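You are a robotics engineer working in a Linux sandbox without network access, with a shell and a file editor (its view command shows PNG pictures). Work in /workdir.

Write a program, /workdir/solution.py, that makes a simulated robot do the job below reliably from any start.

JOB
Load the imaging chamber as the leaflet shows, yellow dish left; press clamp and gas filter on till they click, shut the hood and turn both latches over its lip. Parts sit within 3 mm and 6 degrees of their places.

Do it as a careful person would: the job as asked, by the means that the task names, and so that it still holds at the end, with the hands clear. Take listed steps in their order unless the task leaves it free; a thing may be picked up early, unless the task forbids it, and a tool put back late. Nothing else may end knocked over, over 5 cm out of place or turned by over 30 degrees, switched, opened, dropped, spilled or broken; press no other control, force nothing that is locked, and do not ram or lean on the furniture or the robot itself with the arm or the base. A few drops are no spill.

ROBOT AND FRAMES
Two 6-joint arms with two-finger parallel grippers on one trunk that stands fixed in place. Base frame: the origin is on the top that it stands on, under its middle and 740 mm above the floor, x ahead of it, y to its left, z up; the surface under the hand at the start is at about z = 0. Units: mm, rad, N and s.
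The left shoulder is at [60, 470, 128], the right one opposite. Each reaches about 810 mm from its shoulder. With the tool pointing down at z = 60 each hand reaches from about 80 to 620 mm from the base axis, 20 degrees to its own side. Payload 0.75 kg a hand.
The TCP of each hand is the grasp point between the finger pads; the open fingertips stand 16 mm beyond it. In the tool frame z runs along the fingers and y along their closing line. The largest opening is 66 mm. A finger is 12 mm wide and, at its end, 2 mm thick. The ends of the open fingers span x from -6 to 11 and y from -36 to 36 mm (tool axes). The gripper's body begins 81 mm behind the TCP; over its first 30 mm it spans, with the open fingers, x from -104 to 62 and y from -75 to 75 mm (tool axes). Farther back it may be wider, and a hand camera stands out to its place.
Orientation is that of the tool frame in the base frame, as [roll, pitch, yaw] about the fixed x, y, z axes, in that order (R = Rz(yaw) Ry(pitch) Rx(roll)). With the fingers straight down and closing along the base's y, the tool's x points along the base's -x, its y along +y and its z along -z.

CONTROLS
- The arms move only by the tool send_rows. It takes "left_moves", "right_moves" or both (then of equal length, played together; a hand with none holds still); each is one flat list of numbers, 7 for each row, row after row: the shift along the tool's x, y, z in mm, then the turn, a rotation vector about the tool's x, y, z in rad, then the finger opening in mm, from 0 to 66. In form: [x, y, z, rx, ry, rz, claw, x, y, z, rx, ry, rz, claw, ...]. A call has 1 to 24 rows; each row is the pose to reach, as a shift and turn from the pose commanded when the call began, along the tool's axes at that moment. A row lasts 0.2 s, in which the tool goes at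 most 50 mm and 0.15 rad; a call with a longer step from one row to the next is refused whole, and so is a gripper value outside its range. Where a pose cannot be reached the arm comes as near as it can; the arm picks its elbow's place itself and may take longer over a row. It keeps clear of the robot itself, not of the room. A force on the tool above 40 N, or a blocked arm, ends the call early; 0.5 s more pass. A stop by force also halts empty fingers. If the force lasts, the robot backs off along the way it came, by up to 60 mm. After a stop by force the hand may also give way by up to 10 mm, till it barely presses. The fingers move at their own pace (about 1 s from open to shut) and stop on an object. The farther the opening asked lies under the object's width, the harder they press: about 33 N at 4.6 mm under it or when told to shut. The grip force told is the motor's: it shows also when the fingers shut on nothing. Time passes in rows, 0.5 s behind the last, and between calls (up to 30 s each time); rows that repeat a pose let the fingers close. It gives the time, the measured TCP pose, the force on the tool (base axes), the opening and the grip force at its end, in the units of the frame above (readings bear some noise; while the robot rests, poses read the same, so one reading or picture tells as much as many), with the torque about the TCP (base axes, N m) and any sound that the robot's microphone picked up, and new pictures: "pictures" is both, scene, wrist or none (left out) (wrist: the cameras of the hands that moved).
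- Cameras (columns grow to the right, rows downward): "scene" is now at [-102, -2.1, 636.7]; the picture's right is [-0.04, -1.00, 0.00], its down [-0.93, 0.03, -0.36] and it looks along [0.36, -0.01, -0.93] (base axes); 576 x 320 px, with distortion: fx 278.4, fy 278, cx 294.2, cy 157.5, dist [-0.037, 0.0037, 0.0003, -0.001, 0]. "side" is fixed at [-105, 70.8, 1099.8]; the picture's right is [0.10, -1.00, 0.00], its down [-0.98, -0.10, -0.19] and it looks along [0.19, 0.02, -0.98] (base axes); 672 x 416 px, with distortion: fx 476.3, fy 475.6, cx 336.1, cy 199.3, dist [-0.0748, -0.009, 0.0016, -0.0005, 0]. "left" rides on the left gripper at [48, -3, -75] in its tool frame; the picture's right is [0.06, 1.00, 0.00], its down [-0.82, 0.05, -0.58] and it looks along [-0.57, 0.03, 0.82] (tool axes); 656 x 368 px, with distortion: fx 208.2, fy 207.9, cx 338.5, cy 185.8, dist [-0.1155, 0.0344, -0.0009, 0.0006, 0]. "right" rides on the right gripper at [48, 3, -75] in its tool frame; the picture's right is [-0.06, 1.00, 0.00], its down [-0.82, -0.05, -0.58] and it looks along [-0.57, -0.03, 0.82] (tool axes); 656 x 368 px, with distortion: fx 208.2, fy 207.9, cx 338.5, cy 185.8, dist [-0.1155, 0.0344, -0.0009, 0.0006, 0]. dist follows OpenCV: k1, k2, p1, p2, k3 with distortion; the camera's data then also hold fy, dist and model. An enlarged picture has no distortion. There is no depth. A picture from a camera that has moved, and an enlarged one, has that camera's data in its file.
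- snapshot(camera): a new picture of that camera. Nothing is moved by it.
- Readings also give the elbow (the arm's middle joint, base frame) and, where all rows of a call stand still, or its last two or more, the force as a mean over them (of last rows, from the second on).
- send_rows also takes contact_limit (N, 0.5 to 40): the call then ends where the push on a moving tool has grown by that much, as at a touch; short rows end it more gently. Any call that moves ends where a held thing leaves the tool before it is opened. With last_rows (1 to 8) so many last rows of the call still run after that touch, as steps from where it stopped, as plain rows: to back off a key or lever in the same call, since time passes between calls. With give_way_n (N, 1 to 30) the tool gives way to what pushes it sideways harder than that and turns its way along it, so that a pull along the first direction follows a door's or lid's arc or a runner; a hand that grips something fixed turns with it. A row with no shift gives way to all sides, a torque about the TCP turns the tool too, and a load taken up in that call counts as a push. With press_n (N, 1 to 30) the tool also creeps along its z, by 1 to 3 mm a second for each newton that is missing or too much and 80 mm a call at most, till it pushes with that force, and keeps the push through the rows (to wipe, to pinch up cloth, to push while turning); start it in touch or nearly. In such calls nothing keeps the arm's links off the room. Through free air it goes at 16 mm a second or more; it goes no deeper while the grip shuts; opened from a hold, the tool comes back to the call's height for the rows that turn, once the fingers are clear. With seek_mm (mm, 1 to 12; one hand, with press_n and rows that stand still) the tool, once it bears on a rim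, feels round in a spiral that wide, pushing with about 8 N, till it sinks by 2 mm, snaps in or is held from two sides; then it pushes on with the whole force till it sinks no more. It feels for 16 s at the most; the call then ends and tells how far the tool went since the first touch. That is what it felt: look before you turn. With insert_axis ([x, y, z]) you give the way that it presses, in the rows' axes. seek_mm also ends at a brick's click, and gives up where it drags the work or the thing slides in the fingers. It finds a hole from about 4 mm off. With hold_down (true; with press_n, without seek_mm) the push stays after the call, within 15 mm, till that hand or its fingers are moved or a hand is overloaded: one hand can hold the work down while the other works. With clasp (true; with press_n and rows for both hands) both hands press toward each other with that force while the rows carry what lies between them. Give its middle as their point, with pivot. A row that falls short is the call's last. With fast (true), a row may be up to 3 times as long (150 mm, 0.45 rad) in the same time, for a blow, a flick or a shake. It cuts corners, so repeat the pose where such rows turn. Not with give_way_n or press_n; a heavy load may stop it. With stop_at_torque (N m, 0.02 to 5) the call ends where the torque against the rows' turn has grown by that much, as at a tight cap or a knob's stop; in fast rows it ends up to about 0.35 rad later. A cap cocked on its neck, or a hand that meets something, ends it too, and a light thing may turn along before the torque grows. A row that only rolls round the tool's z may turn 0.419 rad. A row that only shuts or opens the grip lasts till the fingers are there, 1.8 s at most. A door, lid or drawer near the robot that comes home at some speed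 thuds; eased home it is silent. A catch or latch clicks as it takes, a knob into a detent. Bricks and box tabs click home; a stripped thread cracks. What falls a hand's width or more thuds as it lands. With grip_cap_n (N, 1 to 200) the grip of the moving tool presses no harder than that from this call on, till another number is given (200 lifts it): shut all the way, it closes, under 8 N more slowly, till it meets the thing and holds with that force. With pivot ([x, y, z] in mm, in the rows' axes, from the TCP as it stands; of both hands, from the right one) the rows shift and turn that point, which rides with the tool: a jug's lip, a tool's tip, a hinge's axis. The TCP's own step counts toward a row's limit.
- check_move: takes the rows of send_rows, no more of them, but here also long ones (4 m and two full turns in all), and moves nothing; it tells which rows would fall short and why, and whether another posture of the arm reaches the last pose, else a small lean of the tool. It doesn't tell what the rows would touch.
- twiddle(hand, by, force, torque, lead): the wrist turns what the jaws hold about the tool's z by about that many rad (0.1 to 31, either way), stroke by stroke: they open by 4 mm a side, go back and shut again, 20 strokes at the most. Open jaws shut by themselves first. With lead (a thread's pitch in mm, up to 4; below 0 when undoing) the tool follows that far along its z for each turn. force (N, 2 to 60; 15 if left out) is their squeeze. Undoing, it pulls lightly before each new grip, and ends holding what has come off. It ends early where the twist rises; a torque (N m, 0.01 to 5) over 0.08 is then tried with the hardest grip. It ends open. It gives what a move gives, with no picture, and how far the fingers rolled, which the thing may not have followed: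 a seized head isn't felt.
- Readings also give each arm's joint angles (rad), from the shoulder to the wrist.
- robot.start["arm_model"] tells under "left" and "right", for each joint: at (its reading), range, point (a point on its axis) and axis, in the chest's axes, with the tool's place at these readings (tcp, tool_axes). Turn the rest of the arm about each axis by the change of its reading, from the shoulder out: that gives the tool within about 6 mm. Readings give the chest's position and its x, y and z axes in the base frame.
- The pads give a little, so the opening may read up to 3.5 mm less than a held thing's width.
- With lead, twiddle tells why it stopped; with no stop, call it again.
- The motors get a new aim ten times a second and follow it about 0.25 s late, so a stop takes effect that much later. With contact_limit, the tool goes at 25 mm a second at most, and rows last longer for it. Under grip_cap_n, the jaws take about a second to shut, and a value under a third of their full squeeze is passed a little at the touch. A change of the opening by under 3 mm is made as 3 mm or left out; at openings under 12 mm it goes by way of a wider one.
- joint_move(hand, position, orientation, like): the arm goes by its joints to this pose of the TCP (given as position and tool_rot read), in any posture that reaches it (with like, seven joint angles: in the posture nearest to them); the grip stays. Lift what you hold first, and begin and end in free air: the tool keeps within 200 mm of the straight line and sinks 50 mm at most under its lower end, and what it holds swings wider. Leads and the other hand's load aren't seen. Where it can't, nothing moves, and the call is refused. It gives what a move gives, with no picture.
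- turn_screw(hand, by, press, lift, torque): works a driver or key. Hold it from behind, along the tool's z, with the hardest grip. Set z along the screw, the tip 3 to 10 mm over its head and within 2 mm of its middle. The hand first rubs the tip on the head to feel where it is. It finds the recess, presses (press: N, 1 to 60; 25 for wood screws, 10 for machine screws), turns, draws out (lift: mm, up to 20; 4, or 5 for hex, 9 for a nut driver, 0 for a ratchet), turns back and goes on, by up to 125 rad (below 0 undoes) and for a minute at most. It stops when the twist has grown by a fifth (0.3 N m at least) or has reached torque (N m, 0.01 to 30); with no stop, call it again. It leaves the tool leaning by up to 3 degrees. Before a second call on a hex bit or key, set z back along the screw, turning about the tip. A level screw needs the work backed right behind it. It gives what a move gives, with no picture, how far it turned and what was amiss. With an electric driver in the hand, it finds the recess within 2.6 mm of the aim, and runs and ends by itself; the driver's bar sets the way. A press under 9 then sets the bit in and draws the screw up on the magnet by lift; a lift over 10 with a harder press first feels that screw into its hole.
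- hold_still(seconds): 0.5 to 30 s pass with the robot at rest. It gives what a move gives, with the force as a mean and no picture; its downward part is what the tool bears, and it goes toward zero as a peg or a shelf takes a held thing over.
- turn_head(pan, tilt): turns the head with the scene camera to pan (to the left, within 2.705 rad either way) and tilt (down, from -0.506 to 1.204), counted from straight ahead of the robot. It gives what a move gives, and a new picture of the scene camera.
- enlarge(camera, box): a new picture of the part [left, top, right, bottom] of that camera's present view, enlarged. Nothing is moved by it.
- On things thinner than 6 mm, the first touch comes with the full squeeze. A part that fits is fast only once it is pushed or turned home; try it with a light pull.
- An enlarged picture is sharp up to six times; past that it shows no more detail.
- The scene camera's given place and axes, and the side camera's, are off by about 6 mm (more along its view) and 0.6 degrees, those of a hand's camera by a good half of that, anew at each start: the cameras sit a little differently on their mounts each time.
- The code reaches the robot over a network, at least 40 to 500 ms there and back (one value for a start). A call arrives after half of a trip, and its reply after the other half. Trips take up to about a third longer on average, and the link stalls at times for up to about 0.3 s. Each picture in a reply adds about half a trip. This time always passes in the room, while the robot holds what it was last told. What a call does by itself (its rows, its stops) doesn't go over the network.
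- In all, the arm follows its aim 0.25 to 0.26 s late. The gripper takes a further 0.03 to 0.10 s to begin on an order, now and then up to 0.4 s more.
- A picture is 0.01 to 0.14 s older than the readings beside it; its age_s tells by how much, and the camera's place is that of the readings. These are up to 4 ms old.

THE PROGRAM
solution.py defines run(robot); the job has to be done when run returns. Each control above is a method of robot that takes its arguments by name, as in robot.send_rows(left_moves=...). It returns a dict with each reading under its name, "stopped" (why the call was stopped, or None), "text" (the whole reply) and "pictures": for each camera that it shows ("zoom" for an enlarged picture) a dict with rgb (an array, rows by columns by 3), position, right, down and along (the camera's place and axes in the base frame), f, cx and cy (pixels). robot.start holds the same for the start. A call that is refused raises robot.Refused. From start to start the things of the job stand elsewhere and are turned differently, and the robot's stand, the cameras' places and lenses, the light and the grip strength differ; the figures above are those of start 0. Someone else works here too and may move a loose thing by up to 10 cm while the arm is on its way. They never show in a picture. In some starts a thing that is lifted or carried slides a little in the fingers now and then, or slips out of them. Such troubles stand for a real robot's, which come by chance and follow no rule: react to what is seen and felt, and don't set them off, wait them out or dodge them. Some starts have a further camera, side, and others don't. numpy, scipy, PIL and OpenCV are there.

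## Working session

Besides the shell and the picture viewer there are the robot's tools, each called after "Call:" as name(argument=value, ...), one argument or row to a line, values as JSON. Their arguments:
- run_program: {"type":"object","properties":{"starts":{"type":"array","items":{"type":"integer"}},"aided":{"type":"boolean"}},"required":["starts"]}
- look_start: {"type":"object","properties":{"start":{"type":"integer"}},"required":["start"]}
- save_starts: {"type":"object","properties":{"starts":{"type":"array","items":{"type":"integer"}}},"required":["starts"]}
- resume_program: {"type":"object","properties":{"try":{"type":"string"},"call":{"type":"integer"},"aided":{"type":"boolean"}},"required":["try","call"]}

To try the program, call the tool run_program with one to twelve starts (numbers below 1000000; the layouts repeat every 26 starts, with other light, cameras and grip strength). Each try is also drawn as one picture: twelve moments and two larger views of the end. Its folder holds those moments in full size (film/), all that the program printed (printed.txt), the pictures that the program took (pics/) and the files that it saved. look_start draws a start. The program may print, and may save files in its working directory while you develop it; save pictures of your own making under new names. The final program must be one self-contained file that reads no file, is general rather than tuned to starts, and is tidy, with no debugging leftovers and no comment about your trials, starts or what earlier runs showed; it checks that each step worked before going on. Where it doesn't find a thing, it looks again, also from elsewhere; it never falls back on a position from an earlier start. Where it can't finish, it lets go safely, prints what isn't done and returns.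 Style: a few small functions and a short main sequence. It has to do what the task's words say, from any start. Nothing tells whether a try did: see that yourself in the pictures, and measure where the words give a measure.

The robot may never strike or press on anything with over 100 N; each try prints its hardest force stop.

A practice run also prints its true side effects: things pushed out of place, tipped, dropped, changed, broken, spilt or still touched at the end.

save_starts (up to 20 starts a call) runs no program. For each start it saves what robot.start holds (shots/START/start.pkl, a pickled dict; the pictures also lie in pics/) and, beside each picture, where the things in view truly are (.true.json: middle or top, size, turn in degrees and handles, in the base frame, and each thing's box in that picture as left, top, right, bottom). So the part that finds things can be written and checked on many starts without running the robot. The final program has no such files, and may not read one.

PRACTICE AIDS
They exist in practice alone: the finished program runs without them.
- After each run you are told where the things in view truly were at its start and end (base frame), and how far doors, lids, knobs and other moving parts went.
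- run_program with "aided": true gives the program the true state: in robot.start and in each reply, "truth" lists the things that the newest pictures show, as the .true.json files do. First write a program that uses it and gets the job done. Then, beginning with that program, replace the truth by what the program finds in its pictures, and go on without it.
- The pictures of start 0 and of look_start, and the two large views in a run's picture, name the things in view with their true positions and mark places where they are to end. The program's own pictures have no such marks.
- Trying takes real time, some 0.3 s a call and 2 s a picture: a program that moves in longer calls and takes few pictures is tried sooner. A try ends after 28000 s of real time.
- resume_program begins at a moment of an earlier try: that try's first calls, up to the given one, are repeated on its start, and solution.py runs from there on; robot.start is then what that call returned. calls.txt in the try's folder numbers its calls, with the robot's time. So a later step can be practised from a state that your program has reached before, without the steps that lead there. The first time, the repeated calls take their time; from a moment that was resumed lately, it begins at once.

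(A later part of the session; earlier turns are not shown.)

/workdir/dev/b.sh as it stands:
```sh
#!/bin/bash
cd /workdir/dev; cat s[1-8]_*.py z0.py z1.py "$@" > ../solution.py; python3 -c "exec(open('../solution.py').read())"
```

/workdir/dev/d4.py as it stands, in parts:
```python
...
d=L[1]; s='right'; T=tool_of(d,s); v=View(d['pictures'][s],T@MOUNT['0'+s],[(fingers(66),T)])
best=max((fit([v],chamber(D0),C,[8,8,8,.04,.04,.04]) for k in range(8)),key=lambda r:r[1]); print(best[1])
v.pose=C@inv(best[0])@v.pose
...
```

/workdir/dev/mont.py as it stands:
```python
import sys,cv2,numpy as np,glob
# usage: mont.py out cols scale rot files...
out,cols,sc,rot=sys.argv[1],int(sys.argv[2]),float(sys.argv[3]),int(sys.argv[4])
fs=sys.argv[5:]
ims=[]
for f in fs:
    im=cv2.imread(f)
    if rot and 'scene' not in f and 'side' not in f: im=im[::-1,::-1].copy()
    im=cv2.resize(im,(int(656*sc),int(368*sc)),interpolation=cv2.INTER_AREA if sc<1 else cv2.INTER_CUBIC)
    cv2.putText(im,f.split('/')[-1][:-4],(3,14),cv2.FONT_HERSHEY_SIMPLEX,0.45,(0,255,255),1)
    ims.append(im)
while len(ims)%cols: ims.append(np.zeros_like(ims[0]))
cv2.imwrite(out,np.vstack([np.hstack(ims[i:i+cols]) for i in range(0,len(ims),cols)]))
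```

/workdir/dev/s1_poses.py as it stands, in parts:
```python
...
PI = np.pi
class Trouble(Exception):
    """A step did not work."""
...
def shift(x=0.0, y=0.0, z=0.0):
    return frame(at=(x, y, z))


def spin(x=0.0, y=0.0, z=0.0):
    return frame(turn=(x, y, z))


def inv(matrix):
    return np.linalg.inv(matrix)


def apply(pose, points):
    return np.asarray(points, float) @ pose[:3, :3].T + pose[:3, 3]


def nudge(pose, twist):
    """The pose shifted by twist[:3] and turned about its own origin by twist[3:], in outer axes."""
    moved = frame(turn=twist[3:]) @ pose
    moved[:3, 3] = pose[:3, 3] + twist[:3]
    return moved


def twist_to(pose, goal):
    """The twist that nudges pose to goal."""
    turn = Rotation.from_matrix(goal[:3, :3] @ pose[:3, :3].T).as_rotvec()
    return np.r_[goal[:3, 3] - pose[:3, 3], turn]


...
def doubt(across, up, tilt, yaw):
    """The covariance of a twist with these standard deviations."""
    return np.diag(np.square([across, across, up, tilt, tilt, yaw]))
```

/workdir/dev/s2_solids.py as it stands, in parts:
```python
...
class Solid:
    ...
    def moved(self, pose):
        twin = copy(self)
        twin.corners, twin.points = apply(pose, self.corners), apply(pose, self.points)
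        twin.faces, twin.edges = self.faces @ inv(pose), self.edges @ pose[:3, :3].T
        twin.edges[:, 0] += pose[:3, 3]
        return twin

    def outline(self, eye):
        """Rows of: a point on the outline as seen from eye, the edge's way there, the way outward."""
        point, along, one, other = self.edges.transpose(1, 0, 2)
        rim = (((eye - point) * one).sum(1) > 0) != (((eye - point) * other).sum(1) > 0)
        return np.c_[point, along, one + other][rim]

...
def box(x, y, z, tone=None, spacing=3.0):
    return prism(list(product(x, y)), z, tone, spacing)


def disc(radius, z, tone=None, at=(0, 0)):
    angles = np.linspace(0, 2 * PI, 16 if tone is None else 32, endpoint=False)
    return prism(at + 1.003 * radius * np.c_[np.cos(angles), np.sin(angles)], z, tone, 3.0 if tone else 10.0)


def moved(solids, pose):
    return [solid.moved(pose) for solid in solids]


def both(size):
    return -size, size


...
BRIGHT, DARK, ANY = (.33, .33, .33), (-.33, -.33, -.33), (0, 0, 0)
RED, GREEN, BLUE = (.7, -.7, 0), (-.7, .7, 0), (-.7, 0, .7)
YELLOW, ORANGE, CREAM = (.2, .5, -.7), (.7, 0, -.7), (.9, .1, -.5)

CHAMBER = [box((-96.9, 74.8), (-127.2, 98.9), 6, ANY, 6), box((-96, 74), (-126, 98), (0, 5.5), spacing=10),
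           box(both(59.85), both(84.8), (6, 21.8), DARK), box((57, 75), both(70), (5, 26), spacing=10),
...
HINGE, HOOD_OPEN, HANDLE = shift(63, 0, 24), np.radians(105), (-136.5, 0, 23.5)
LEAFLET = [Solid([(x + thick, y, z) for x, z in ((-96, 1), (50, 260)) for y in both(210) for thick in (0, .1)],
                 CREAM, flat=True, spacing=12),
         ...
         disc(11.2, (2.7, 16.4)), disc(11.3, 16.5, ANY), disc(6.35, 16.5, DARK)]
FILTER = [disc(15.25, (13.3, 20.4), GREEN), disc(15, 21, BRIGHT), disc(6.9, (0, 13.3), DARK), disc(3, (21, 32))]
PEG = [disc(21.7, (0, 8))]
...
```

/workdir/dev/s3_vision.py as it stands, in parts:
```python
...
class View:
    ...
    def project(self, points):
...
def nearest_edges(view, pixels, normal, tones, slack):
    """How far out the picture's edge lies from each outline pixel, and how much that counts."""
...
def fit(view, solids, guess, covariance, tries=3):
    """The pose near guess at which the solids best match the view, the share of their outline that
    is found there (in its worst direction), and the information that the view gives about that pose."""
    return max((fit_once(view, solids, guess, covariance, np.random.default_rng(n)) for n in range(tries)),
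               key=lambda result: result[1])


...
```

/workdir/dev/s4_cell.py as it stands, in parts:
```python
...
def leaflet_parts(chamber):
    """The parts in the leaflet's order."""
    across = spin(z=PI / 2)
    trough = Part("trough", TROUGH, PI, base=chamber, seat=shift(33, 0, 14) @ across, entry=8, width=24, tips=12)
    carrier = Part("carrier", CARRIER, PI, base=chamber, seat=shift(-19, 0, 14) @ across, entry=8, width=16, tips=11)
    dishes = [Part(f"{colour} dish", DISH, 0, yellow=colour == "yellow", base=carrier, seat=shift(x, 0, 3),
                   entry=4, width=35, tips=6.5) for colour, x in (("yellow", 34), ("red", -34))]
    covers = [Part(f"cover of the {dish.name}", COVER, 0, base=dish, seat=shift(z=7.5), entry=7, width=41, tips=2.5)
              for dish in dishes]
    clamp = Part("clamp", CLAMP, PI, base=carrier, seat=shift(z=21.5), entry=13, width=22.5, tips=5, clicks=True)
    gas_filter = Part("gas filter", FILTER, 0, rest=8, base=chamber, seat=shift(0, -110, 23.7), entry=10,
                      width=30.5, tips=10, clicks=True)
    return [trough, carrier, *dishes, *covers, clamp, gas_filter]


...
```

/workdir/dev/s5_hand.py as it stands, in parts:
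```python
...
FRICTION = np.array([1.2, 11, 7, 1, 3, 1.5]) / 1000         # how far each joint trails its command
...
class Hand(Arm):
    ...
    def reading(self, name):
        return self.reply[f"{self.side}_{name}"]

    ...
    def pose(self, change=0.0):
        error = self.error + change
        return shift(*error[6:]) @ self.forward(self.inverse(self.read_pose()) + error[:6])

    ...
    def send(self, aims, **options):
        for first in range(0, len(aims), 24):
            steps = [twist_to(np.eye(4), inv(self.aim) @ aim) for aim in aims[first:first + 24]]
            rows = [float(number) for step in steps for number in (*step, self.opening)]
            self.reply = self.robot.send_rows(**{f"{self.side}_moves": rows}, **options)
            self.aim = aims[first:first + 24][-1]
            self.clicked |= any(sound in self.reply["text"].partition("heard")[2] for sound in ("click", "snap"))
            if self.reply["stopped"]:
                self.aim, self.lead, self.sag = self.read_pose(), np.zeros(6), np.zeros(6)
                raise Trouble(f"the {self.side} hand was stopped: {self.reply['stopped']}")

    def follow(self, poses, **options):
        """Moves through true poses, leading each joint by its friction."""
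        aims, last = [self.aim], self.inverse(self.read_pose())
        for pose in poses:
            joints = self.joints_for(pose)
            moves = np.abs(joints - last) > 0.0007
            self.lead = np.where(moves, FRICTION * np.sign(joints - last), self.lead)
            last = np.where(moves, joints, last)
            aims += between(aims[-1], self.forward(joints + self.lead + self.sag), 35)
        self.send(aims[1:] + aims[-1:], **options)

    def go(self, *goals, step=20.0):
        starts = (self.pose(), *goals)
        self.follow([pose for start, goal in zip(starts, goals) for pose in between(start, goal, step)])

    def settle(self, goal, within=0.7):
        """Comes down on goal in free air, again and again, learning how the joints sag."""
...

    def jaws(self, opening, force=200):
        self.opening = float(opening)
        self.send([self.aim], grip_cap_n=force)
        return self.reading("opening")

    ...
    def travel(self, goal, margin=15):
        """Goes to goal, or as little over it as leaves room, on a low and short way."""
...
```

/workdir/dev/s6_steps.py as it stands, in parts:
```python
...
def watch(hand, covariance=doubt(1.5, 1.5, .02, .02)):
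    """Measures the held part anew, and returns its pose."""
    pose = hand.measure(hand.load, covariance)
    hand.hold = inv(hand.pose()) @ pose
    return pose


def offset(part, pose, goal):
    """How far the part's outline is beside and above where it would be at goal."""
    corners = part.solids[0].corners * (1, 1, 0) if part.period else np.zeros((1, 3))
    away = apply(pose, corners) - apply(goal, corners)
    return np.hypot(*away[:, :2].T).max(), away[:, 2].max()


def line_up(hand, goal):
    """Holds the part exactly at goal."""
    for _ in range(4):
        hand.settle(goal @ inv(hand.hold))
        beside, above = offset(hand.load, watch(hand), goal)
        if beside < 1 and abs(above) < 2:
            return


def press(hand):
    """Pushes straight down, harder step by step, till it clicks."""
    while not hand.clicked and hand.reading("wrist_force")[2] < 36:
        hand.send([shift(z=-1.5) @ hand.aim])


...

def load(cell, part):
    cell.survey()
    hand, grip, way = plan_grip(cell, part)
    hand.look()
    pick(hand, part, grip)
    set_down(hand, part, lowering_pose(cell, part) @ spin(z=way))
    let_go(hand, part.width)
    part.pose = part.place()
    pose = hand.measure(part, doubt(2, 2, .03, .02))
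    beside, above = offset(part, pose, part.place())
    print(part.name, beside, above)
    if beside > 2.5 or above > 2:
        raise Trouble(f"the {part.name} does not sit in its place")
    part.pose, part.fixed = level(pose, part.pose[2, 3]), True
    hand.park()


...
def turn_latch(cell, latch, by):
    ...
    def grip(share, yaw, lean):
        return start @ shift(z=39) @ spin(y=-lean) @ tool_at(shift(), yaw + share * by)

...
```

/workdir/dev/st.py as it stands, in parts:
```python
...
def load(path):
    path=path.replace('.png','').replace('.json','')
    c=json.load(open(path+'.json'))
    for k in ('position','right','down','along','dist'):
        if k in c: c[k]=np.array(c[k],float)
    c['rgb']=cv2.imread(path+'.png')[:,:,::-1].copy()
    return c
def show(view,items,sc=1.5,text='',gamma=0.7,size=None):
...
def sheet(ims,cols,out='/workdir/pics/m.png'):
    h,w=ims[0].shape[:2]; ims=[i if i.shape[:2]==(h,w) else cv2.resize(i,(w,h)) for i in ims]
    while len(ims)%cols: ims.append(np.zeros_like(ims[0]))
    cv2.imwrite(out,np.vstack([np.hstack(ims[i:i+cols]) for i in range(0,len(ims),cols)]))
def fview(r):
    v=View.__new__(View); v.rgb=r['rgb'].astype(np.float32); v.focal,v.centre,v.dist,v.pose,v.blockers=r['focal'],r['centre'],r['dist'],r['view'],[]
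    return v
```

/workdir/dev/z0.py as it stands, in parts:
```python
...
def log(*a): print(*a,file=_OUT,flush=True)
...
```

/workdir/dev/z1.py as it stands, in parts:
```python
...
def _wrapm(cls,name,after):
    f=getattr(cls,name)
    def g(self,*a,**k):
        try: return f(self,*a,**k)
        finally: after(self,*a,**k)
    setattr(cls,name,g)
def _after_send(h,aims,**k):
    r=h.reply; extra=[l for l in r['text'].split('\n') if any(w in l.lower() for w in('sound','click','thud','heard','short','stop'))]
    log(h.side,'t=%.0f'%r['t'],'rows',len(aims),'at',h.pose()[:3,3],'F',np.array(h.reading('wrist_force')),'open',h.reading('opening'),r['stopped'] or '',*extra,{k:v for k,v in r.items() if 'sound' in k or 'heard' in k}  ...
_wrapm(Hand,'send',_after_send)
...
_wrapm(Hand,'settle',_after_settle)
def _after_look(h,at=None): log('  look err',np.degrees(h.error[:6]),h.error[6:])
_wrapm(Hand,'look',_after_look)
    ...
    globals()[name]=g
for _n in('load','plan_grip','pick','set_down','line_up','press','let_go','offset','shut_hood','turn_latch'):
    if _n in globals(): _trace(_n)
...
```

```bash
cd /workdir/runs/021_start0; grep -i "heard\|FILTER" log.txt | cut -c1-170; grep -c settled log.txt;  n=$(grep "FILTER" log.txt | tail -1 | awk '{print $2}'); python3 ../../dev/mont.py ../../pics/m.png 1 1.5 0 fit_$n.jpg; ls pics | tail -5
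```

```text
    fit 13 FILTER q=0.71 n=68 d=[ 1.1 -0.6  0. ] [-0. -0.  0.]
    fit 42 FILTER q=0.51 n=68 d=[-0.3  0.1 -0. ] [-0. -0. -0.]
    fit 74 FILTER q=0.51 n=68 d=[-0.3  0.1 -0. ] [-0. -0. -0.]
    fit 99 FILTER q=0.51 n=68 d=[-0.3  0.1 -0. ] [-0. -0. -0.]
    fit 123 FILTER q=0.51 n=68 d=[-0.3  0.1 -0. ] [-0. -0. -0.]
    fit 146 FILTER q=0.51 n=68 d=[-0.3  0.1 -0. ] [-0. -0. -0.]
    fit 168 FILTER q=0.51 n=68 d=[-0.3  0.1 -0. ] [-0. -0. -0.]
left t=488 rows 1 at [140.7  62.2  56.4] F [-0.2  1.4 24. ] open 21.8  heard: snap {'heard': 'snap'}
>> load gas filter
    fit 187 FILTER q=0.51 n=68 d=[-0.3  0.1 -0. ] [-0. -0. -0.]
>> plan_grip gas filter
>> pick gas filter
    fit 190 FILTER q=0.39 n=68 d=[ 1.9 -2.1  2.3] [-0. -0. -0.]
>> load gas filter
    fit 192 FILTER q=0.51 n=68 d=[-0.3  0.1 -0. ] [-0. -0. -0.]
>> plan_grip gas filter
>> pick gas filter
    fit 195 FILTER q=0.39 n=68 d=[ 2.6 -2.6  2.8] [-0. -0.  0.]
>> load gas filter
    fit 197 FILTER q=0.51 n=68 d=[-0.3  0.1 -0. ] [-0. -0. -0.]
>> plan_grip gas filter
>> pick gas filter
    fit 200 FILTER q=0.39 n=68 d=[ 2.3 -2.5  2.9] [-0. -0.  0.]
30
338_zoom.png
339_right.json
339_right.png
342_right.json
342_right.png
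```

View /workdir/pics/m.png

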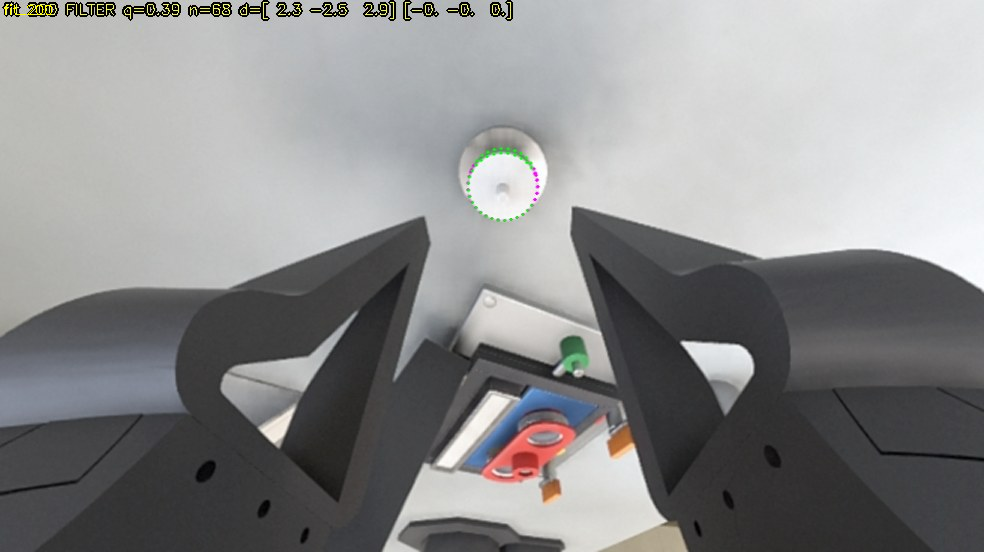

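```bash
cd /workdir/dev; cat > t8.py <<'EOF'
exec(open('st.py').read())
F=[disc(15.25, 13.3, GREEN), disc(15.2, (13.4, 20.9)), disc(15.1, 21, BRIGHT), disc(6.9, (0, 13.3), ANY), disc(3, (21, 32),ANY)]
ims=[]
for run,n in (('015_start11',17),('015_start11',22),('021_start0',13),('021_start0',200)):
    r=pickle.load(open(f'../runs/{run}/fits.pkl','rb'))[n]; v=fview(r)
    P,q,_=fit(v,F,r['pose'],doubt(1,1,.01,.01)); print(q,twist_to(r['pose'],P))
    c=v.project(apply(P,(0,0,15)))[0]; s=np.linalg.norm(v.project(apply(P,(0,28,15)))[0]-c); sc=170/s
    for it in ([],[(F,P)]):
        im=show(v,it,sc=sc,gamma=1.3); im=cv2.getRectSubPix(im,(340,340),tuple((c*sc).tolist())); ims.append(im)
sheet(ims,4)
EOF
python3 t8.py
```

```text
0.623685210978744 [ 0.12 -0.06 -0.38  0.    0.01 -0.  ]
0.5420241391371281 [-0.06 -0.01 -0.26  0.    0.01 -0.  ]
0.6107599387006402 [ 0.08 -0.02 -0.04 -0.   -0.   -0.  ]
0.6694590111969948 [-0.08  0.09 -0.18 -0.   -0.    0.  ]
```

View /workdir/pics/m.png

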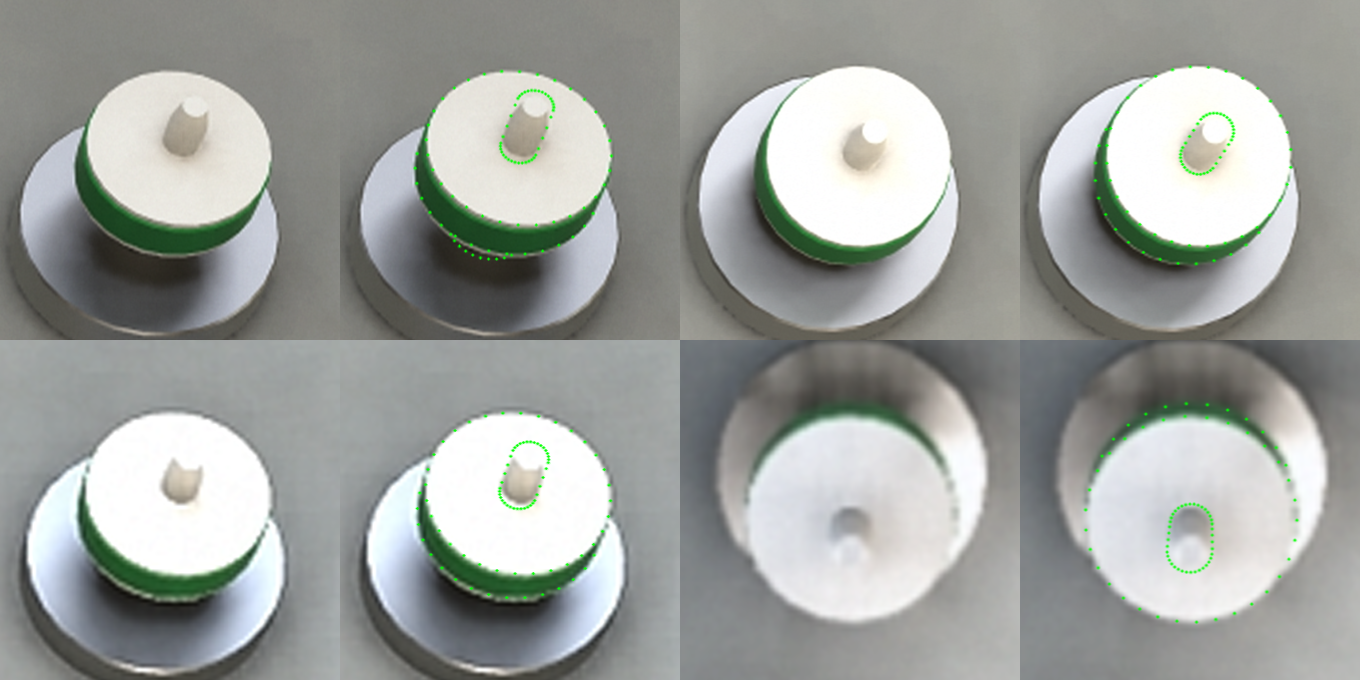

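```bash
cd /workdir/dev; python3 - <<'EOF'
s=open('s2_solids.py').read()
a=s.index("FILTER = ["); b=s.index("PEG = ")
s=s[:a]+'''FILTER = [disc(15.25, 13.3, GREEN), disc(15.1, 21, BRIGHT), disc(15.2, (13.4, 20.9)),
          disc(5.5, (0, 13.3)), disc(3, (21, 32))]
'''+s[b:]
open('s2_solids.py','w').write(s)
s=open('s5_hand.py').read()
s=s.replace('''            self.clicked |= any(sound in self.reply["text"].partition("heard")[2] for sound in ("click", "snap"))
''','''            self.clicked |= any(sound in self.reply.get("heard", "") for sound in ("click", "snap"))
''')
open('s5_hand.py','w').write(s)
s=open('z1.py').read()
s=s.replace(",{k:v for k,v in r.items() if 'sound' in k or 'heard' in k} or '')",")")
open('z1.py','w').write(s)
EOF
./b.sh
```

```text
(no output)
```

Call:
run_program(
  starts=[0],
  aided=true,
)

```text
start 0: the program ran to its end; ended at 283 s after 166 calls; force stops 0; side effects: ch dish0 is still touched; picture: runs/022_start0/film.png
truly, at the start (base frame, mm): wick trough middle [270.0, 264.0, 10.0], turned -84.0 degrees; dish carrier middle [160.0, 316.0, 17.0], turned -97.0 degrees; imaging dish middle [65.0, -191.0, 7.0], turned -87.0 degrees; dish cover middle [148.0, -149.0, 5.0], turned -57.0 degrees; imaging dish middle [51.0, -98.0, 7.0], turned -87.0 degrees; dish cover middle [208.0, -230.0, 5.0], turned -61.0 degrees; dish clamp middle [10.0, 288.0, 8.0], turned -57.0 degrees; gas filter middle [260.0, -126.0, 24.0], turned -76.0 degrees; chamber hood middle [266.0, 70.0, 85.0], turned to 105.0 degrees (shut 0.0, open 105.0); leaflet middle [423.0, 340.0, 133.0], turned -88.0 degrees; filter peg middle [260.0, -126.0, 7.0], turned -76.0 degrees; right hood latch middle [87.0, 14.0, 38.0], turned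 to 0.0 degrees (shut 90.0, open 0.0); left hood latch middle [87.0, 126.0, 38.0], turned to 0.0 degrees (shut 90.0, open 0.0)
truly, at the end (base frame, mm): wick trough middle [198.0, 71.0, 26.0], turned -90.0 degrees; dish carrier middle [146.0, 71.0, 33.0], turned -90.0 degrees; imaging dish middle [145.0, 105.0, 36.0], turned -88.0 degrees; dish cover middle [148.0, -149.0, 5.0], turned -57.0 degrees; imaging dish middle [51.0, -98.0, 7.0], turned -87.0 degrees; dish cover middle [208.0, -230.0, 5.0], turned -61.0 degrees; dish clamp middle [10.0, 288.0, 8.0], turned -57.0 degrees; gas filter middle [260.0, -126.0, 24.0], turned -76.0 degrees; left hood latch middle [87.0, 126.0, 38.0], turned to 0.0 degrees (shut 90.0, open 0.0); right hood latch middle [87.0, 14.0, 38.0], turned to 0.0 degrees (shut 90.0, open 0.0); chamber hood middle [266.0, 70.0, 85.0], turned to 105.0 degrees (shut 0.0, open 105.0); filter peg middle [260.0, -126.0, 7.0], turned -76.0 degrees; leaflet middle [423.0, 340.0, 133.0], turned -88.0 degrees
truly, parts that move: chamber hood turns from 0 (shut) to 105 (open) degrees: 105 at the start, 105 to 105 on the way, 105 at the end; right hood latch turns from 90 (shut) to 0 (open) degrees: 0 at the start, 0 to 0 on the way, 0 at the end; left hood latch turns from 90 (shut) to 0 (open) degrees: 0 at the start, 0 to 0 on the way, 0 at the end
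trough 0.7451692957740808 -0.6951039174977147
carrier 0.3352306358205732 0.25559404344082637
the yellow dish does not go into its place
GAVE UP holding
```

```bash
cd /workdir/runs/022_start0; awk '/>> pick yellow/{f=1} f' log.txt | grep -v "look err" | cut -c1-120 | sed 's/  */ /g' | head -75
```

```text
>> pick yellow dish
right t=177 rows 1 at [ 250.8 -480.3 259.7] F [-1.3 0. 2. ] open 51.0 
right t=182 rows 22 at [ 57.1 -195.7 72.8] F [ 1. -7.6 0.4] open 51.0 
right t=183 rows 1 at [ 57.1 -195.4 72.9] F [ 0.2 -7.1 0.3] open 51.0 
 fit 70 marks q=0.68 n=335 d=[8.5 3.1 7.4] [ 0.1 -0.7 1.4]
 fit 71 DISH q=0.80 n=92 d=[ 0.4 0. -2.5] [-0.1 0. 0.7]
right t=186 rows 9 at [ 56.9 -196.2 43.3] F [0.5 1.7 4.2] open 51.0 
right t=188 rows 7 at [ 57.5 -195.3 46.9] F [-1.7 1. 5.2] open 51.0 
right t=190 rows 7 at [ 57.8 -194.8 47.1] F [-0.8 0. 5.3] open 51.0 
right t=192 rows 7 at [ 56.6 -194.2 48.6] F [0.6 1.6 5.6] open 51.0 
right t=194 rows 6 at [ 56.8 -194.2 49.1] F [-0.6 1.2 5.2] open 51.0 
 settled miss [ 0.6 1. -0. ] [ 0.2 -0. -0.1] sag [ -3.2 -8.3 -10.8 3. 2.3 -7. ]
right t=195 rows 1 at [ 56.8 -194.4 48.9] F [-0.7 0.4 4.4] open 51.0 
 fit 72 marks q=0.57 n=338 d=[ 0.2 0.2 -0.1] [0.1 0.1 0.1]
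 fit 73 DISH q=0.84 n=91 d=[-0.5 -0.2 0. ] [-0. 0. 0.]
right t=198 rows 9 at [ 57.2 -192.3 24.2] F [-1.2 1.5 4.7] open 51.0 
right t=200 rows 6 at [ 56.8 -193.8 23.3] F [-0.6 1.8 4.6] open 51.0 
 settled miss [0.1 0.3 0.8] [ 0.1 -0.2 -0.2] sag [ -1.6 -11.8 -7.6 0.4 -0.2 -1.8]
right t=201 rows 1 at [ 56.7 -194.1 23.1] F [1.2 1.5 4.5] open 51.0 
 fit 74 marks q=0.61 n=329 d=[-0.1 0.4 -0.7] [-0.1 0.1 0.1]
 fit 75 DISH q=0.83 n=89 d=[-0.2 -0.7 -0. ] [0. 0. 0.]
right t=203 rows 2 at [ 56.6 -194.4 20.6] F [0. 2.1 5.6] open 51.0 
right t=204 rows 1 at [ 56.6 -194.5 20.2] F [-0.5 3.6 6.5] open 33.8 
right t=206 rows 6 at [ 56.4 -193.6 46.8] F [ 1.6 -0.5 -8.1] open 33.8 
right t=207 rows 1 at [ 56.4 -193.3 47. ] F [ 0.4 -0.1 -8. ] open 33.8 
 fit 76 marks q=0.62 n=228 d=[0.2 0.1 0.5] [ 0.1 0. -0. ]
 fit 77 DISH q=0.83 n=72 d=[ 0. 0.1 -0.2] [ 0.1 -0.1 -0. ]
>> set_down yellow dish
right t=212 rows 18 at [141.7 99. 88.9] F [ -3.3 -21.7 -2.6] open 33.8 
right t=213 rows 1 at [141.8 99.4 88.8] F [ -4. -21.1 -3.3] open 33.8 
 fit 78 marks q=0.81 n=261 d=[ 1.9 -0.6 -7.8] [-0.1 0.4 -0.3]
 fit 79 DISH q=0.89 n=72 d=[-0. -0. -0.] [-0. 0.3 0. ]
right t=216 rows 11 at [142.3 97.8 53.2] F [1.1 0.6 4.1] open 33.8 
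right t=218 rows 7 at [141.1 98.7 53.3] F [1.3 8. 3.8] open 33.8 
 settled miss [-0.2 0.6 5.6] [ 0.4 -0.1 0.1] sag [ -0.7 -19.8 -10.8 2.4 2. -0.4]
right t=220 rows 1 at [141. 98.6 53.1] F [1.4 6.9 2.8] open 33.8 
 fit 80 marks q=0.78 n=212 d=[-0.4 0.2 0.1] [ 0.2 -0.2 0.1]
 fit 81 DISH q=0.95 n=72 d=[-0. -0.3 0.3] [-0.2 0. 0. ]
>> line_up
right t=222 rows 6 at [140.9 98.2 42.4] F [2. 9.7 2.8] open 33.8 
right t=224 rows 7 at [140.7 99. 45.8] F [-1.3 -4.3 2.6] open 33.8 
 settled miss [0.2 0.5 0.3] [ 0.3 -0.1 -0.1] sag [ -0.3 -23.8 -9.3 1.5 -2.7 1.2]
right t=225 rows 1 at [140.7 99. 45.7] F [-0.1 -4.6 2.5] open 33.8 
 fit 82 marks q=0.78 n=201 d=[ 0. -0.2 0.1] [-0. -0. 0.]
 fit 83 DISH q=0.92 n=70 d=[-0. -0.3 0.3] [-0.5 0. -0. ]
>> offset yellow dish
 offset 0.79 -0.24 [-0.3 -0.7 -0.2] [-0.8 0.1 0.1]
right t=227 rows 7 at [141.1 100.8 42.6] F [ 3. 18.1 4.4] open 33.8 
right t=228 rows 1 at [141.1 100.8 42.6] F [ 3.3 16.8 1.8] open 33.8 
 fit 84 marks q=0.72 n=196 d=[0. 0.8 0.2] [-0.1 0. 0. ]
 fit 85 DISH q=0.87 n=59 d=[-0. -0.1 0.1] [-0.2 -0. -0. ]
>> offset yellow dish
 offset 0.41 3.18 [0.2 0.4 3.2] [ 0.3 -0.2 -0. ]
right t=230 rows 4 at [140.6 100.3 50.5] F [-0.6 1. -5.4] open 33.8 
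right t=231 rows 1 at [140.7 100.4 51. ] F [-0.7 2. -6.1] open 33.8 
 fit 86 marks q=0.70 n=207 d=[ 0.2 -0. -0.2] [-0.1 0. -0. ]
 fit 87 DISH q=0.95 n=72 d=[-0. 0.2 -0.2] [0.3 0.1 0. ]
>> line_up
right t=234 rows 6 at [141. 99.4 47.9] F [ 0.2 -1.2 3.4] open 33.8 
 settled miss [-0.1 0.1 -2. ] [-0.1 0. 0.1] sag [ -0.3 -22.1 -9.3 1.8 -3.7 -0.1]
right t=234 rows 1 at [141. 99.4 47.7] F [ 0.2 -1.4 2.2] open 33.8 
 fit 88 marks q=0.68 n=204 d=[-0.1 -0.1 -0.2] [-0.1 0. 0. ]
 fit 89 DISH q=0.92 n=72 d=[ 0. 0. -0.1] [ 0. -0. -0.]
>> offset yellow dish
 offset 0.22 1.89 [0.2 0.1 1.9] [ 0.2 -0. -0.2]
right t=237 rows 9 at [140.9 100.5 43.2] F [ 0. 2.7 10.4] open 33.8 
right t=238 rows 1 at [140.8 100.5 43.1] F [0.4 2.5 9. ] open 33.8 
 fit 90 marks q=0.75 n=198 d=[-0.3 0.1 -0. ] [-0. 0. 0.1]
 fit 91 DISH q=0.87 n=59 d=[-0. -0.2 0.2] [-0.2 -0. -0. ]
>> offset yellow dish
 offset 1.04 3.80 [0.3 1. 3.8] [ 0.4 -0.1 -0.2]
right t=240 rows 4 at [141.5 99.7 49.2] F [ 1.4 8.4 -6.3] open 33.8 
right t=241 rows 1 at [141.5 99.8 49.7] F [ 1.9 9.1 -5.4] open 33.8 
 fit 92 marks q=0.74 n=207 d=[0.1 0.1 0.2] [-0. -0. 0.]
 fit 93 DISH q=0.92 n=72 d=[-0. 0.2 -0.1] [ 0.3 0.1 -0. ]
```

```bash
cd /workdir/dev; cat > t9.py <<'EOF'
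exec(open('st.py').read())
from scipy.optimize import least_squares
# bundle adjustment of the chamber's measures on wrist pictures
P0=dict(px0=-96.9,px1=74.8,py0=-127.2,py1=98.9,pz=6,fx=59.85,fy=84.8,fz=21.8,mx0=-82.9,mx1=-69.1,my0=27.1,my1=40.9,pr=8.8,pty=-110,ptx=0,ptz=23.7,
 lx=3.1,ly=13.3,lz0=31.3,lz1=45.7,lpx=-78,lpy=55,hx0=-122.8,hx1=-2.5,hy=84.7,hz0=-1.5,hz1=36.2,gx0=-143.3,gy=15,gz0=17,gz1=30)
def model(p):
    p=type('p',(),p)
    C=[box((p.px0,p.px1),(p.py0,p.py1),p.pz,ANY,6),box((-96,74),(-126,98),(0,5.5),spacing=10),box(both(p.fx),both(p.fy),(p.pz,p.fz),DARK),box((57,75),both(70),(5,26),spacing=10),
       box((p.mx0,p.mx1),(p.my0,p.my1),p.pz,YELLOW),box((p.mx0,p.mx1),(-p.my1,-p.my0),p.pz,RED),disc(p.pr,(p.pz,p.ptz),GREEN,(p.ptx,p.pty)),disc(3.5,(23.7,33.5),at=(0,-110))]
    L=[box(both(p.lx),both(p.ly),(p.lz0,p.lz1),ORANGE),disc(8,(6.5,31))]
    H=[box((p.hx0,p.hx1),both(p.hy),(p.hz0,p.hz1),DARK,6),box((-130,-123),both(71),(-2,2)),box((p.gx0,-123),both(p.gy),(p.gz0,p.gz1),BLUE)]
    return C+moved(L,shift(p.lpx,p.lpy))+moved(L,shift(p.lpx,-p.lpy))+moved(H,HINGE@spin(y=HOOD_OPEN))
recs=[]
for run in sys.argv[1:]:
    R=[r for r in pickle.load(open(f'../runs/{run}/fits.pkl','rb')) if r['name']=='marks' and r['q']>.6]
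    recs+=R[:2]+R[2::2]
print(len(recs))
import scipy.spatial as sp
free=[k for k in P0 if k not in('pz',)]
p=dict(P0); views=[fview(r) for r in recs]; poses=[r['pose'] for r in recs]
for it in range(3):
    M=model(p); Ms=[model({**p,k:p[k]+.02}) for k in free]; A=np.eye(len(free))*.5; b=np.zeros(len(free)); keep=[]
    for n,v in enumerate(views):
        px,nr,mo,to=outline(v,M,poses[n]); gap,w=nearest_edges(v,px,nr,to,1.0 if it==0 else .7)
        D=[]
        for m in Ms:
            p2,n2,_,t2=outline(v,m,poses[n]); i=sp.cKDTree(np.c_[p2,n2*3]).query(np.c_[px,nr*3])[1]; d=((p2[i]-px)*nr).sum(1)/.02
            D.append(np.where((np.linalg.norm(p2[i]-px,axis=1)<.15),d,0))
        D=np.array(D).T; W=w[:,None]; Hi=inv(mo.T@(mo*W)+np.eye(6)*1e-2); C=D.T@(mo*W)
        A+=D.T@(D*W)-C@Hi@C.T; b+=D.T@(w*gap)-C@Hi@mo.T@(w*gap); keep.append((Hi,C,mo.T@(w*gap)))
    d=np.linalg.solve(A+np.eye(len(free))*5,b)
    for k,x in zip(free,d): p[k]+=x
    for n,(Hi,C,g) in enumerate(keep): poses[n]=nudge(poses[n],Hi@(g-C.T@d))
    print({k:round(float(p[k]),1) for k in free})
EOF
time python3 t9.py 021_start0 015_start4 015_start11
```

```text
40
{'px0': -97.1, 'px1': 74.9, 'py0': -127.1, 'py1': 99.0, 'fx': 59.9, 'fy': 84.9, 'fz': 21.9, 'mx0': -83.1, 'mx1': -69.3, 'my0': 27.2, 'my1': 40.9, 'pr': 8.6, 'pty': -110.0, 'ptx': 0.1, 'ptz': 23.9, 'lx': 3.0, 'ly': 13.4, 'lz0': 31.4, 'lz1': 46.0, 'lpx': -78.1, 'lpy': 55.0, 'hx0': -122.3, 'hx1': -2.2, 'hy': 84.7, 'hz0': -0.4, 'hz1': 35.3, 'gx0': -143.6, 'gy': 15.1, 'gz0': 17.4, 'gz1': 30.3}
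{'px0': -97.2, 'px1': 74.9, 'py0': -127.1, 'py1': 99.1, 'fx': 59.9, 'fy': 85.0, 'fz': 21.9, 'mx0': -83.2, 'mx1': -69.4, 'my0': 27.2, 'my1': 40.9, 'pr': 8.6, 'pty': -110.1, 'ptx': 0.1, 'ptz': 23.9, 'lx': 3.0, 'ly': 13.4, 'lz0': 31.4, 'lz1': 46.1, 'lpx': -78.2, 'lpy': 55.0, 'hx0': -121.9, 'hx1': -1.9, 'hy': 84.8, 'hz0': 0.3, 'hz1': 34.7, 'gx0': -143.6, 'gy': 15.2, 'gz0': 17.6, 'gz1': 30.5}
{'px0': -97.3, 'px1': 75.0, 'py0': -127.1, 'py1': 99.1, 'fx': 59.9, 'fy': 85.0, 'fz': 21.9, 'mx0': -83.3, 'mx1': -69.5, 'my0': 27.2, 'my1': 40.9, 'pr': 8.6, 'pty': -110.2, 'ptx': 0.1, 'ptz': 24.0, 'lx': 2.9, 'ly': 13.4, 'lz0': 31.4, 'lz1': 46.1, 'lpx': -78.2, 'lpy': 55.1, 'hx0': -121.5, 'hx1': -1.9, 'hy': 84.9, 'hz0': 0.7, 'hz1': 34.3, 'gx0': -143.7, 'gy': 15.2, 'gz0': 17.8, 'gz1': 30.6}
real	0m13.793s
user	0m13.461s
sys	0m0.347s
```

```bash
cd /workdir/dev; python3 - <<'EOF'
s=open('t9.py').read()
s=s.replace("pz=6,","pz=8,").replace("fz=21.8","fz=24").replace("ptz=23.7","ptz=26").replace("lz0=31.3,lz1=45.7","lz0=33.4,lz1=48").replace("hx0=-122.8,hx1=-2.5,hy=84.7,hz0=-1.5,hz1=36.2,gx0=-143.3,gy=15,gz0=17,gz1=30","hx0=-123,hx1=-3.5,hy=84.9,hz0=0,hz1=34,gx0=-145.5,gy=15,gz0=17.3,gz1=30")
s=s.replace("poses=[r['pose'] for r in recs]","poses=[r['pose']@shift(z=-2) for r in recs]").replace("range(3)","range(8)").replace("    print({k:round","    if it%4==3: print({k:round").replace("(5,26)","(7,28)").replace("(23.7,33.5)","(26,35.5)")
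s+='''
M=model(p); ims=[]
for n in (0,1,5,12,20,25):
    v=views[n]; c=v.project(apply(poses[n],(100,0,95)))[0].clip(60,(600,310)); sc=3.2
    ims.append(cv2.getRectSubPix(show(v,[(M,poses[n])],sc=sc,gamma=.5),(520,420),tuple((c*sc).tolist())))
sheet(ims,3)
'''
open('t9.py','w').write(s)
EOF
python3 t9.py 021_start0 015_start4 015_start11
```

```text
40
{'px0': -97.0, 'px1': 74.8, 'py0': -126.8, 'py1': 98.9, 'fx': 59.7, 'fy': 84.8, 'fz': 23.9, 'mx0': -83.1, 'mx1': -69.3, 'my0': 27.1, 'my1': 40.9, 'pr': 8.5, 'pty': -109.9, 'ptx': 0.1, 'ptz': 25.9, 'lx': 2.9, 'ly': 13.3, 'lz0': 33.4, 'lz1': 48.0, 'lpx': -78.0, 'lpy': 55.0, 'hx0': -122.6, 'hx1': -3.3, 'hy': 84.8, 'hz0': 0.8, 'hz1': 33.6, 'gx0': -144.8, 'gy': 15.2, 'gz0': 18.8, 'gz1': 30.4}
{'px0': -97.1, 'px1': 74.8, 'py0': -126.8, 'py1': 98.9, 'fx': 59.7, 'fy': 84.9, 'fz': 23.9, 'mx0': -83.1, 'mx1': -69.3, 'my0': 27.2, 'my1': 40.9, 'pr': 8.5, 'pty': -110.0, 'ptx': 0.1, 'ptz': 25.9, 'lx': 2.9, 'ly': 13.3, 'lz0': 33.4, 'lz1': 48.0, 'lpx': -78.0, 'lpy': 55.0, 'hx0': -122.6, 'hx1': -3.2, 'hy': 84.8, 'hz0': 0.9, 'hz1': 33.7, 'gx0': -144.6, 'gy': 15.2, 'gz0': 18.9, 'gz1': 30.6}
```

View /workdir/pics/m.png

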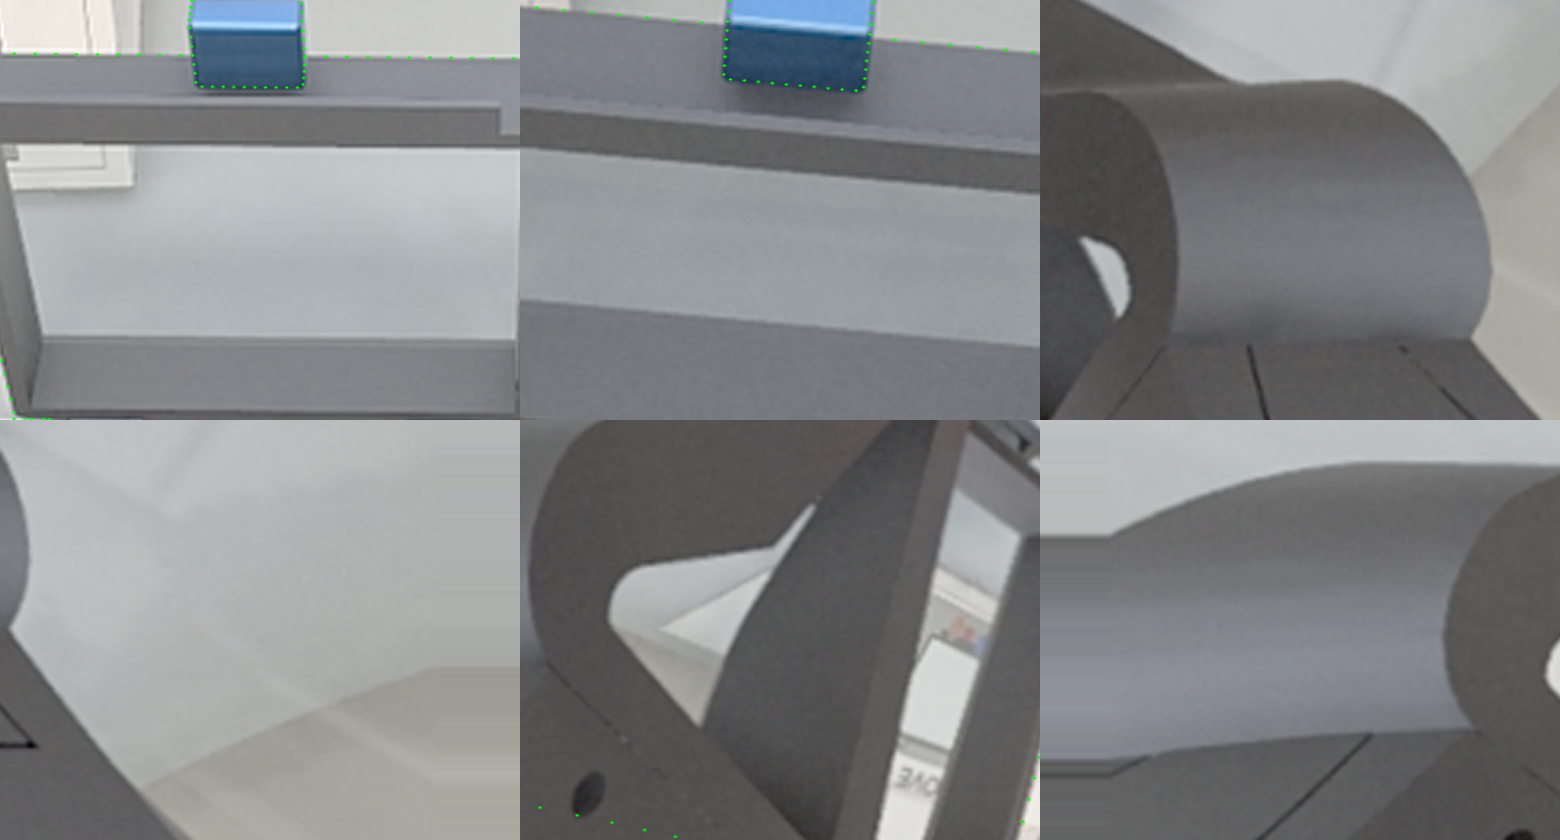

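```bash
cd /workdir/dev; python3 - <<'EOF'
s=open('s2_solids.py').read()
a=s.index("CHAMBER = ["); b=s.index("LEAFLET = ")
s=s[:a]+'''CHAMBER = [box((-97, 74.8), (-126.8, 98.9), 8, ANY, 6), box((-96, 74), (-126, 98), (0, 7.5), spacing=10),
           box(both(59.8), both(84.85), (8, 23.9), DARK), box((57, 75), both(70), (7, 28), spacing=10),
           box((-83, -69.2), (27.1, 40.9), 8, YELLOW), box((-83, -69.2), (-40.9, -27.1), 8, RED),
           disc(8.5, (8, 25.9), GREEN, (0, -110)), disc(3.5, (26, 35.5), at=(0, -110))]
LATCH = [box(both(2.9), both(13.3), (33.4, 48), ORANGE), disc(8, (8.5, 33))]
HOOD = [box((-122.7, -3.2), both(84.8), (0.8, 33.7), DARK, 6), box((-130, -123), both(71), (0, 4)),
        box((-144.7, -123), both(15.1), (18.9, 30.6), BLUE)]
HINGE, HOOD_OPEN, HANDLE = shift(63, 0, 24), np.radians(105), (-137.5, 0, 24.7)
'''+s[b:]
open('s2_solids.py','w').write(s)
s=open('s4_cell.py').read()
s=s.replace("shift(33, 0, 14)","shift(33, 0, 16)").replace("shift(-19, 0, 14)","shift(-19, 0, 16)").replace("shift(x, 0, 3)","shift(x, 0, 3.3)").replace("shift(z=7.5)","shift(z=7)").replace("shift(z=21.5)","shift(z=21)").replace("-110, 23.7)","-110, 26)")
open('s4_cell.py','w').write(s)
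s=open('s5_hand.py').read()
s=s.replace("moves = np.abs(joints - last) > 0.0007","moves = np.abs(joints - last) > 0.0005 + FRICTION / 5")
s=s.replace('''    def jaws(''','''    def push(self, height, force):
        """Goes straight down, step by step, to this height, this force or a click."""
        for _ in range(25):
            if self.pose()[2, 3] < height or self.reading("wrist_force")[2] > force or self.clicked:
                break
            self.send([shift(z=-1.5) @ self.aim])

    def wiggle(self):
        """Circles a little with the push kept up, so that a part on a rim slides in."""
        self.send([shift(r * np.cos(a), r * np.sin(a)) @ self.aim
                   for r, a in zip(2.5 * np.sin(np.linspace(0, PI, 20)), np.linspace(0, 5 * PI, 20))])

    def jaws(''')
open('s5_hand.py','w').write(s)
s=open('s6_steps.py').read()
a=s.index("def press("); b=s.index("def load(")
s=s[:a]+'''def lower(hand, part, goal):
    """Lowers the part to goal and tells whether it got home."""
    tool = goal @ inv(hand.hold)
    hand.clicked = False
    hand.go(shift(z=part.entry / 2) @ tool, step=1.3)
    for force in (14, 35) if part.clicks else (12, 14):
        hand.push(tool[2, 3] - (5 if part.clicks else 0.3), force)
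        if hand.pose()[2, 3] > tool[2, 3] + (4 if part.clicks else 1.3) and force < 30:
            hand.wiggle()
    hand.go(hand.pose())
    return hand.clicked if part.clicks else offset(part, watch(hand), goal)[1] < 2


def set_down(hand, part, goal):
    hand.travel(shift(z=part.entry + 20) @ goal @ inv(hand.hold))
    watch(hand, doubt(3, 3, .05, .05))
    hand.settle(shift(z=part.entry + 15) @ goal @ inv(hand.hold), within=1.5)
    for _ in range(4):
        watch(hand)
        line_up(hand, shift(z=part.entry + 4) @ goal)
        if lower(hand, part, goal):
            return
        hand.go(shift(z=part.entry + 10) @ goal @ inv(hand.hold), step=3)
    raise Trouble(f"the {part.name} does not go into its place")


def let_go(hand, width):
    hand.load = None
    hand.jaws(min(66, width + 9))
    hand.go(hand.pose() @ shift(z=-25), step=5)


'''+s[b:]
s=s.replace("start @ shift(z=39)","start @ shift(z=40)").replace("abs(above) < 2:","abs(above) < 3:")
open('s6_steps.py','w').write(s)
s=open('z1.py').read()
s=s.replace("'press',","'lower',")
s=s.replace("def _after_look","_wrapm(Hand,'wiggle',lambda h: log('  wiggled'))\ndef _after_look")
open('z1.py','w').write(s)
EOF
./b.sh
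```

```text
(no output)
```

Call:
run_program(
  starts=[0],
  aided=true,
)

```text
start 0: the program ran to its end; ended at 744 s after 417 calls; force stops 0; side effects: none; picture: runs/023_start0/film.png
truly, at the start (base frame, mm): wick trough middle [270.0, 264.0, 10.0], turned -84.0 degrees; dish carrier middle [160.0, 316.0, 17.0], turned -97.0 degrees; imaging dish middle [65.0, -191.0, 7.0], turned -87.0 degrees; dish cover middle [148.0, -149.0, 5.0], turned -57.0 degrees; imaging dish middle [51.0, -98.0, 7.0], turned -87.0 degrees; dish cover middle [208.0, -230.0, 5.0], turned -61.0 degrees; dish clamp middle [10.0, 288.0, 8.0], turned -57.0 degrees; gas filter middle [260.0, -126.0, 24.0], turned -76.0 degrees; chamber hood middle [266.0, 70.0, 85.0], turned to 105.0 degrees (shut 0.0, open 105.0); leaflet middle [423.0, 340.0, 133.0], turned -88.0 degrees; filter peg middle [260.0, -126.0, 7.0], turned -76.0 degrees; right hood latch middle [87.0, 14.0, 38.0], turned to 0.0 degrees (shut 90.0, open 0.0); left hood latch middle [87.0, 126.0, 38.0], turned to 0.0 degrees (shut 90.0, open 0.0)
truly, at the end (base frame, mm): wick trough middle [198.0, 70.0, 26.0], turned -90.0 degrees; dish carrier middle [147.0, 70.0, 33.0], turned -90.0 degrees; imaging dish middle [147.0, 104.0, 26.0], turned -88.0 degrees; dish cover middle [147.0, 105.0, 31.0], turned -72.0 degrees; imaging dish middle [147.0, 36.0, 26.0], turned -116.0 degrees; dish cover middle [146.0, 35.0, 31.0], turned -76.0 degrees; dish clamp middle [147.0, 70.0, 45.0], turned -88.0 degrees; gas filter middle [165.0, -40.0, 42.0], turned -106.0 degrees; leaflet middle [423.0, 340.0, 133.0], turned -88.0 degrees; filter peg middle [260.0, -126.0, 7.0], turned -76.0 degrees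; left hood latch middle [88.0, 125.0, 38.0], turned to 90.0 degrees (shut 90.0, open 0.0)
truly, parts that move: chamber hood turns from 0 (shut) to 105 (open) degrees: 105 at the start, -0 to 105 on the way, -0 at the end; right hood latch turns from 90 (shut) to 0 (open) degrees: 0 at the start, 0 to 90 on the way, 90 at the end; left hood latch turns from 90 (shut) to 0 (open) degrees: 0 at the start, 0 to 90 on the way, 90 at the end
trough 1.051975379721525 -0.3253831281337263
carrier 0.46857430202337386 0.5264885528054499
yellow dish 0.3720902935432537 0.8079746306169362
red dish 1.1947441779919123 0.30570361525655443
cover of the yellow dish 1.6160656056567175 0.04235637854125329
cover of the red dish 0.4067667074490262 -0.6422221101375314
clamp 2.4880757638372315 -0.35835636008695815
gas filter 0.8738530300597446 1.0954995907280995
hood 0.37600915966848175
left latch 0.4291117000129311
right latch -0.025331323009293395
```

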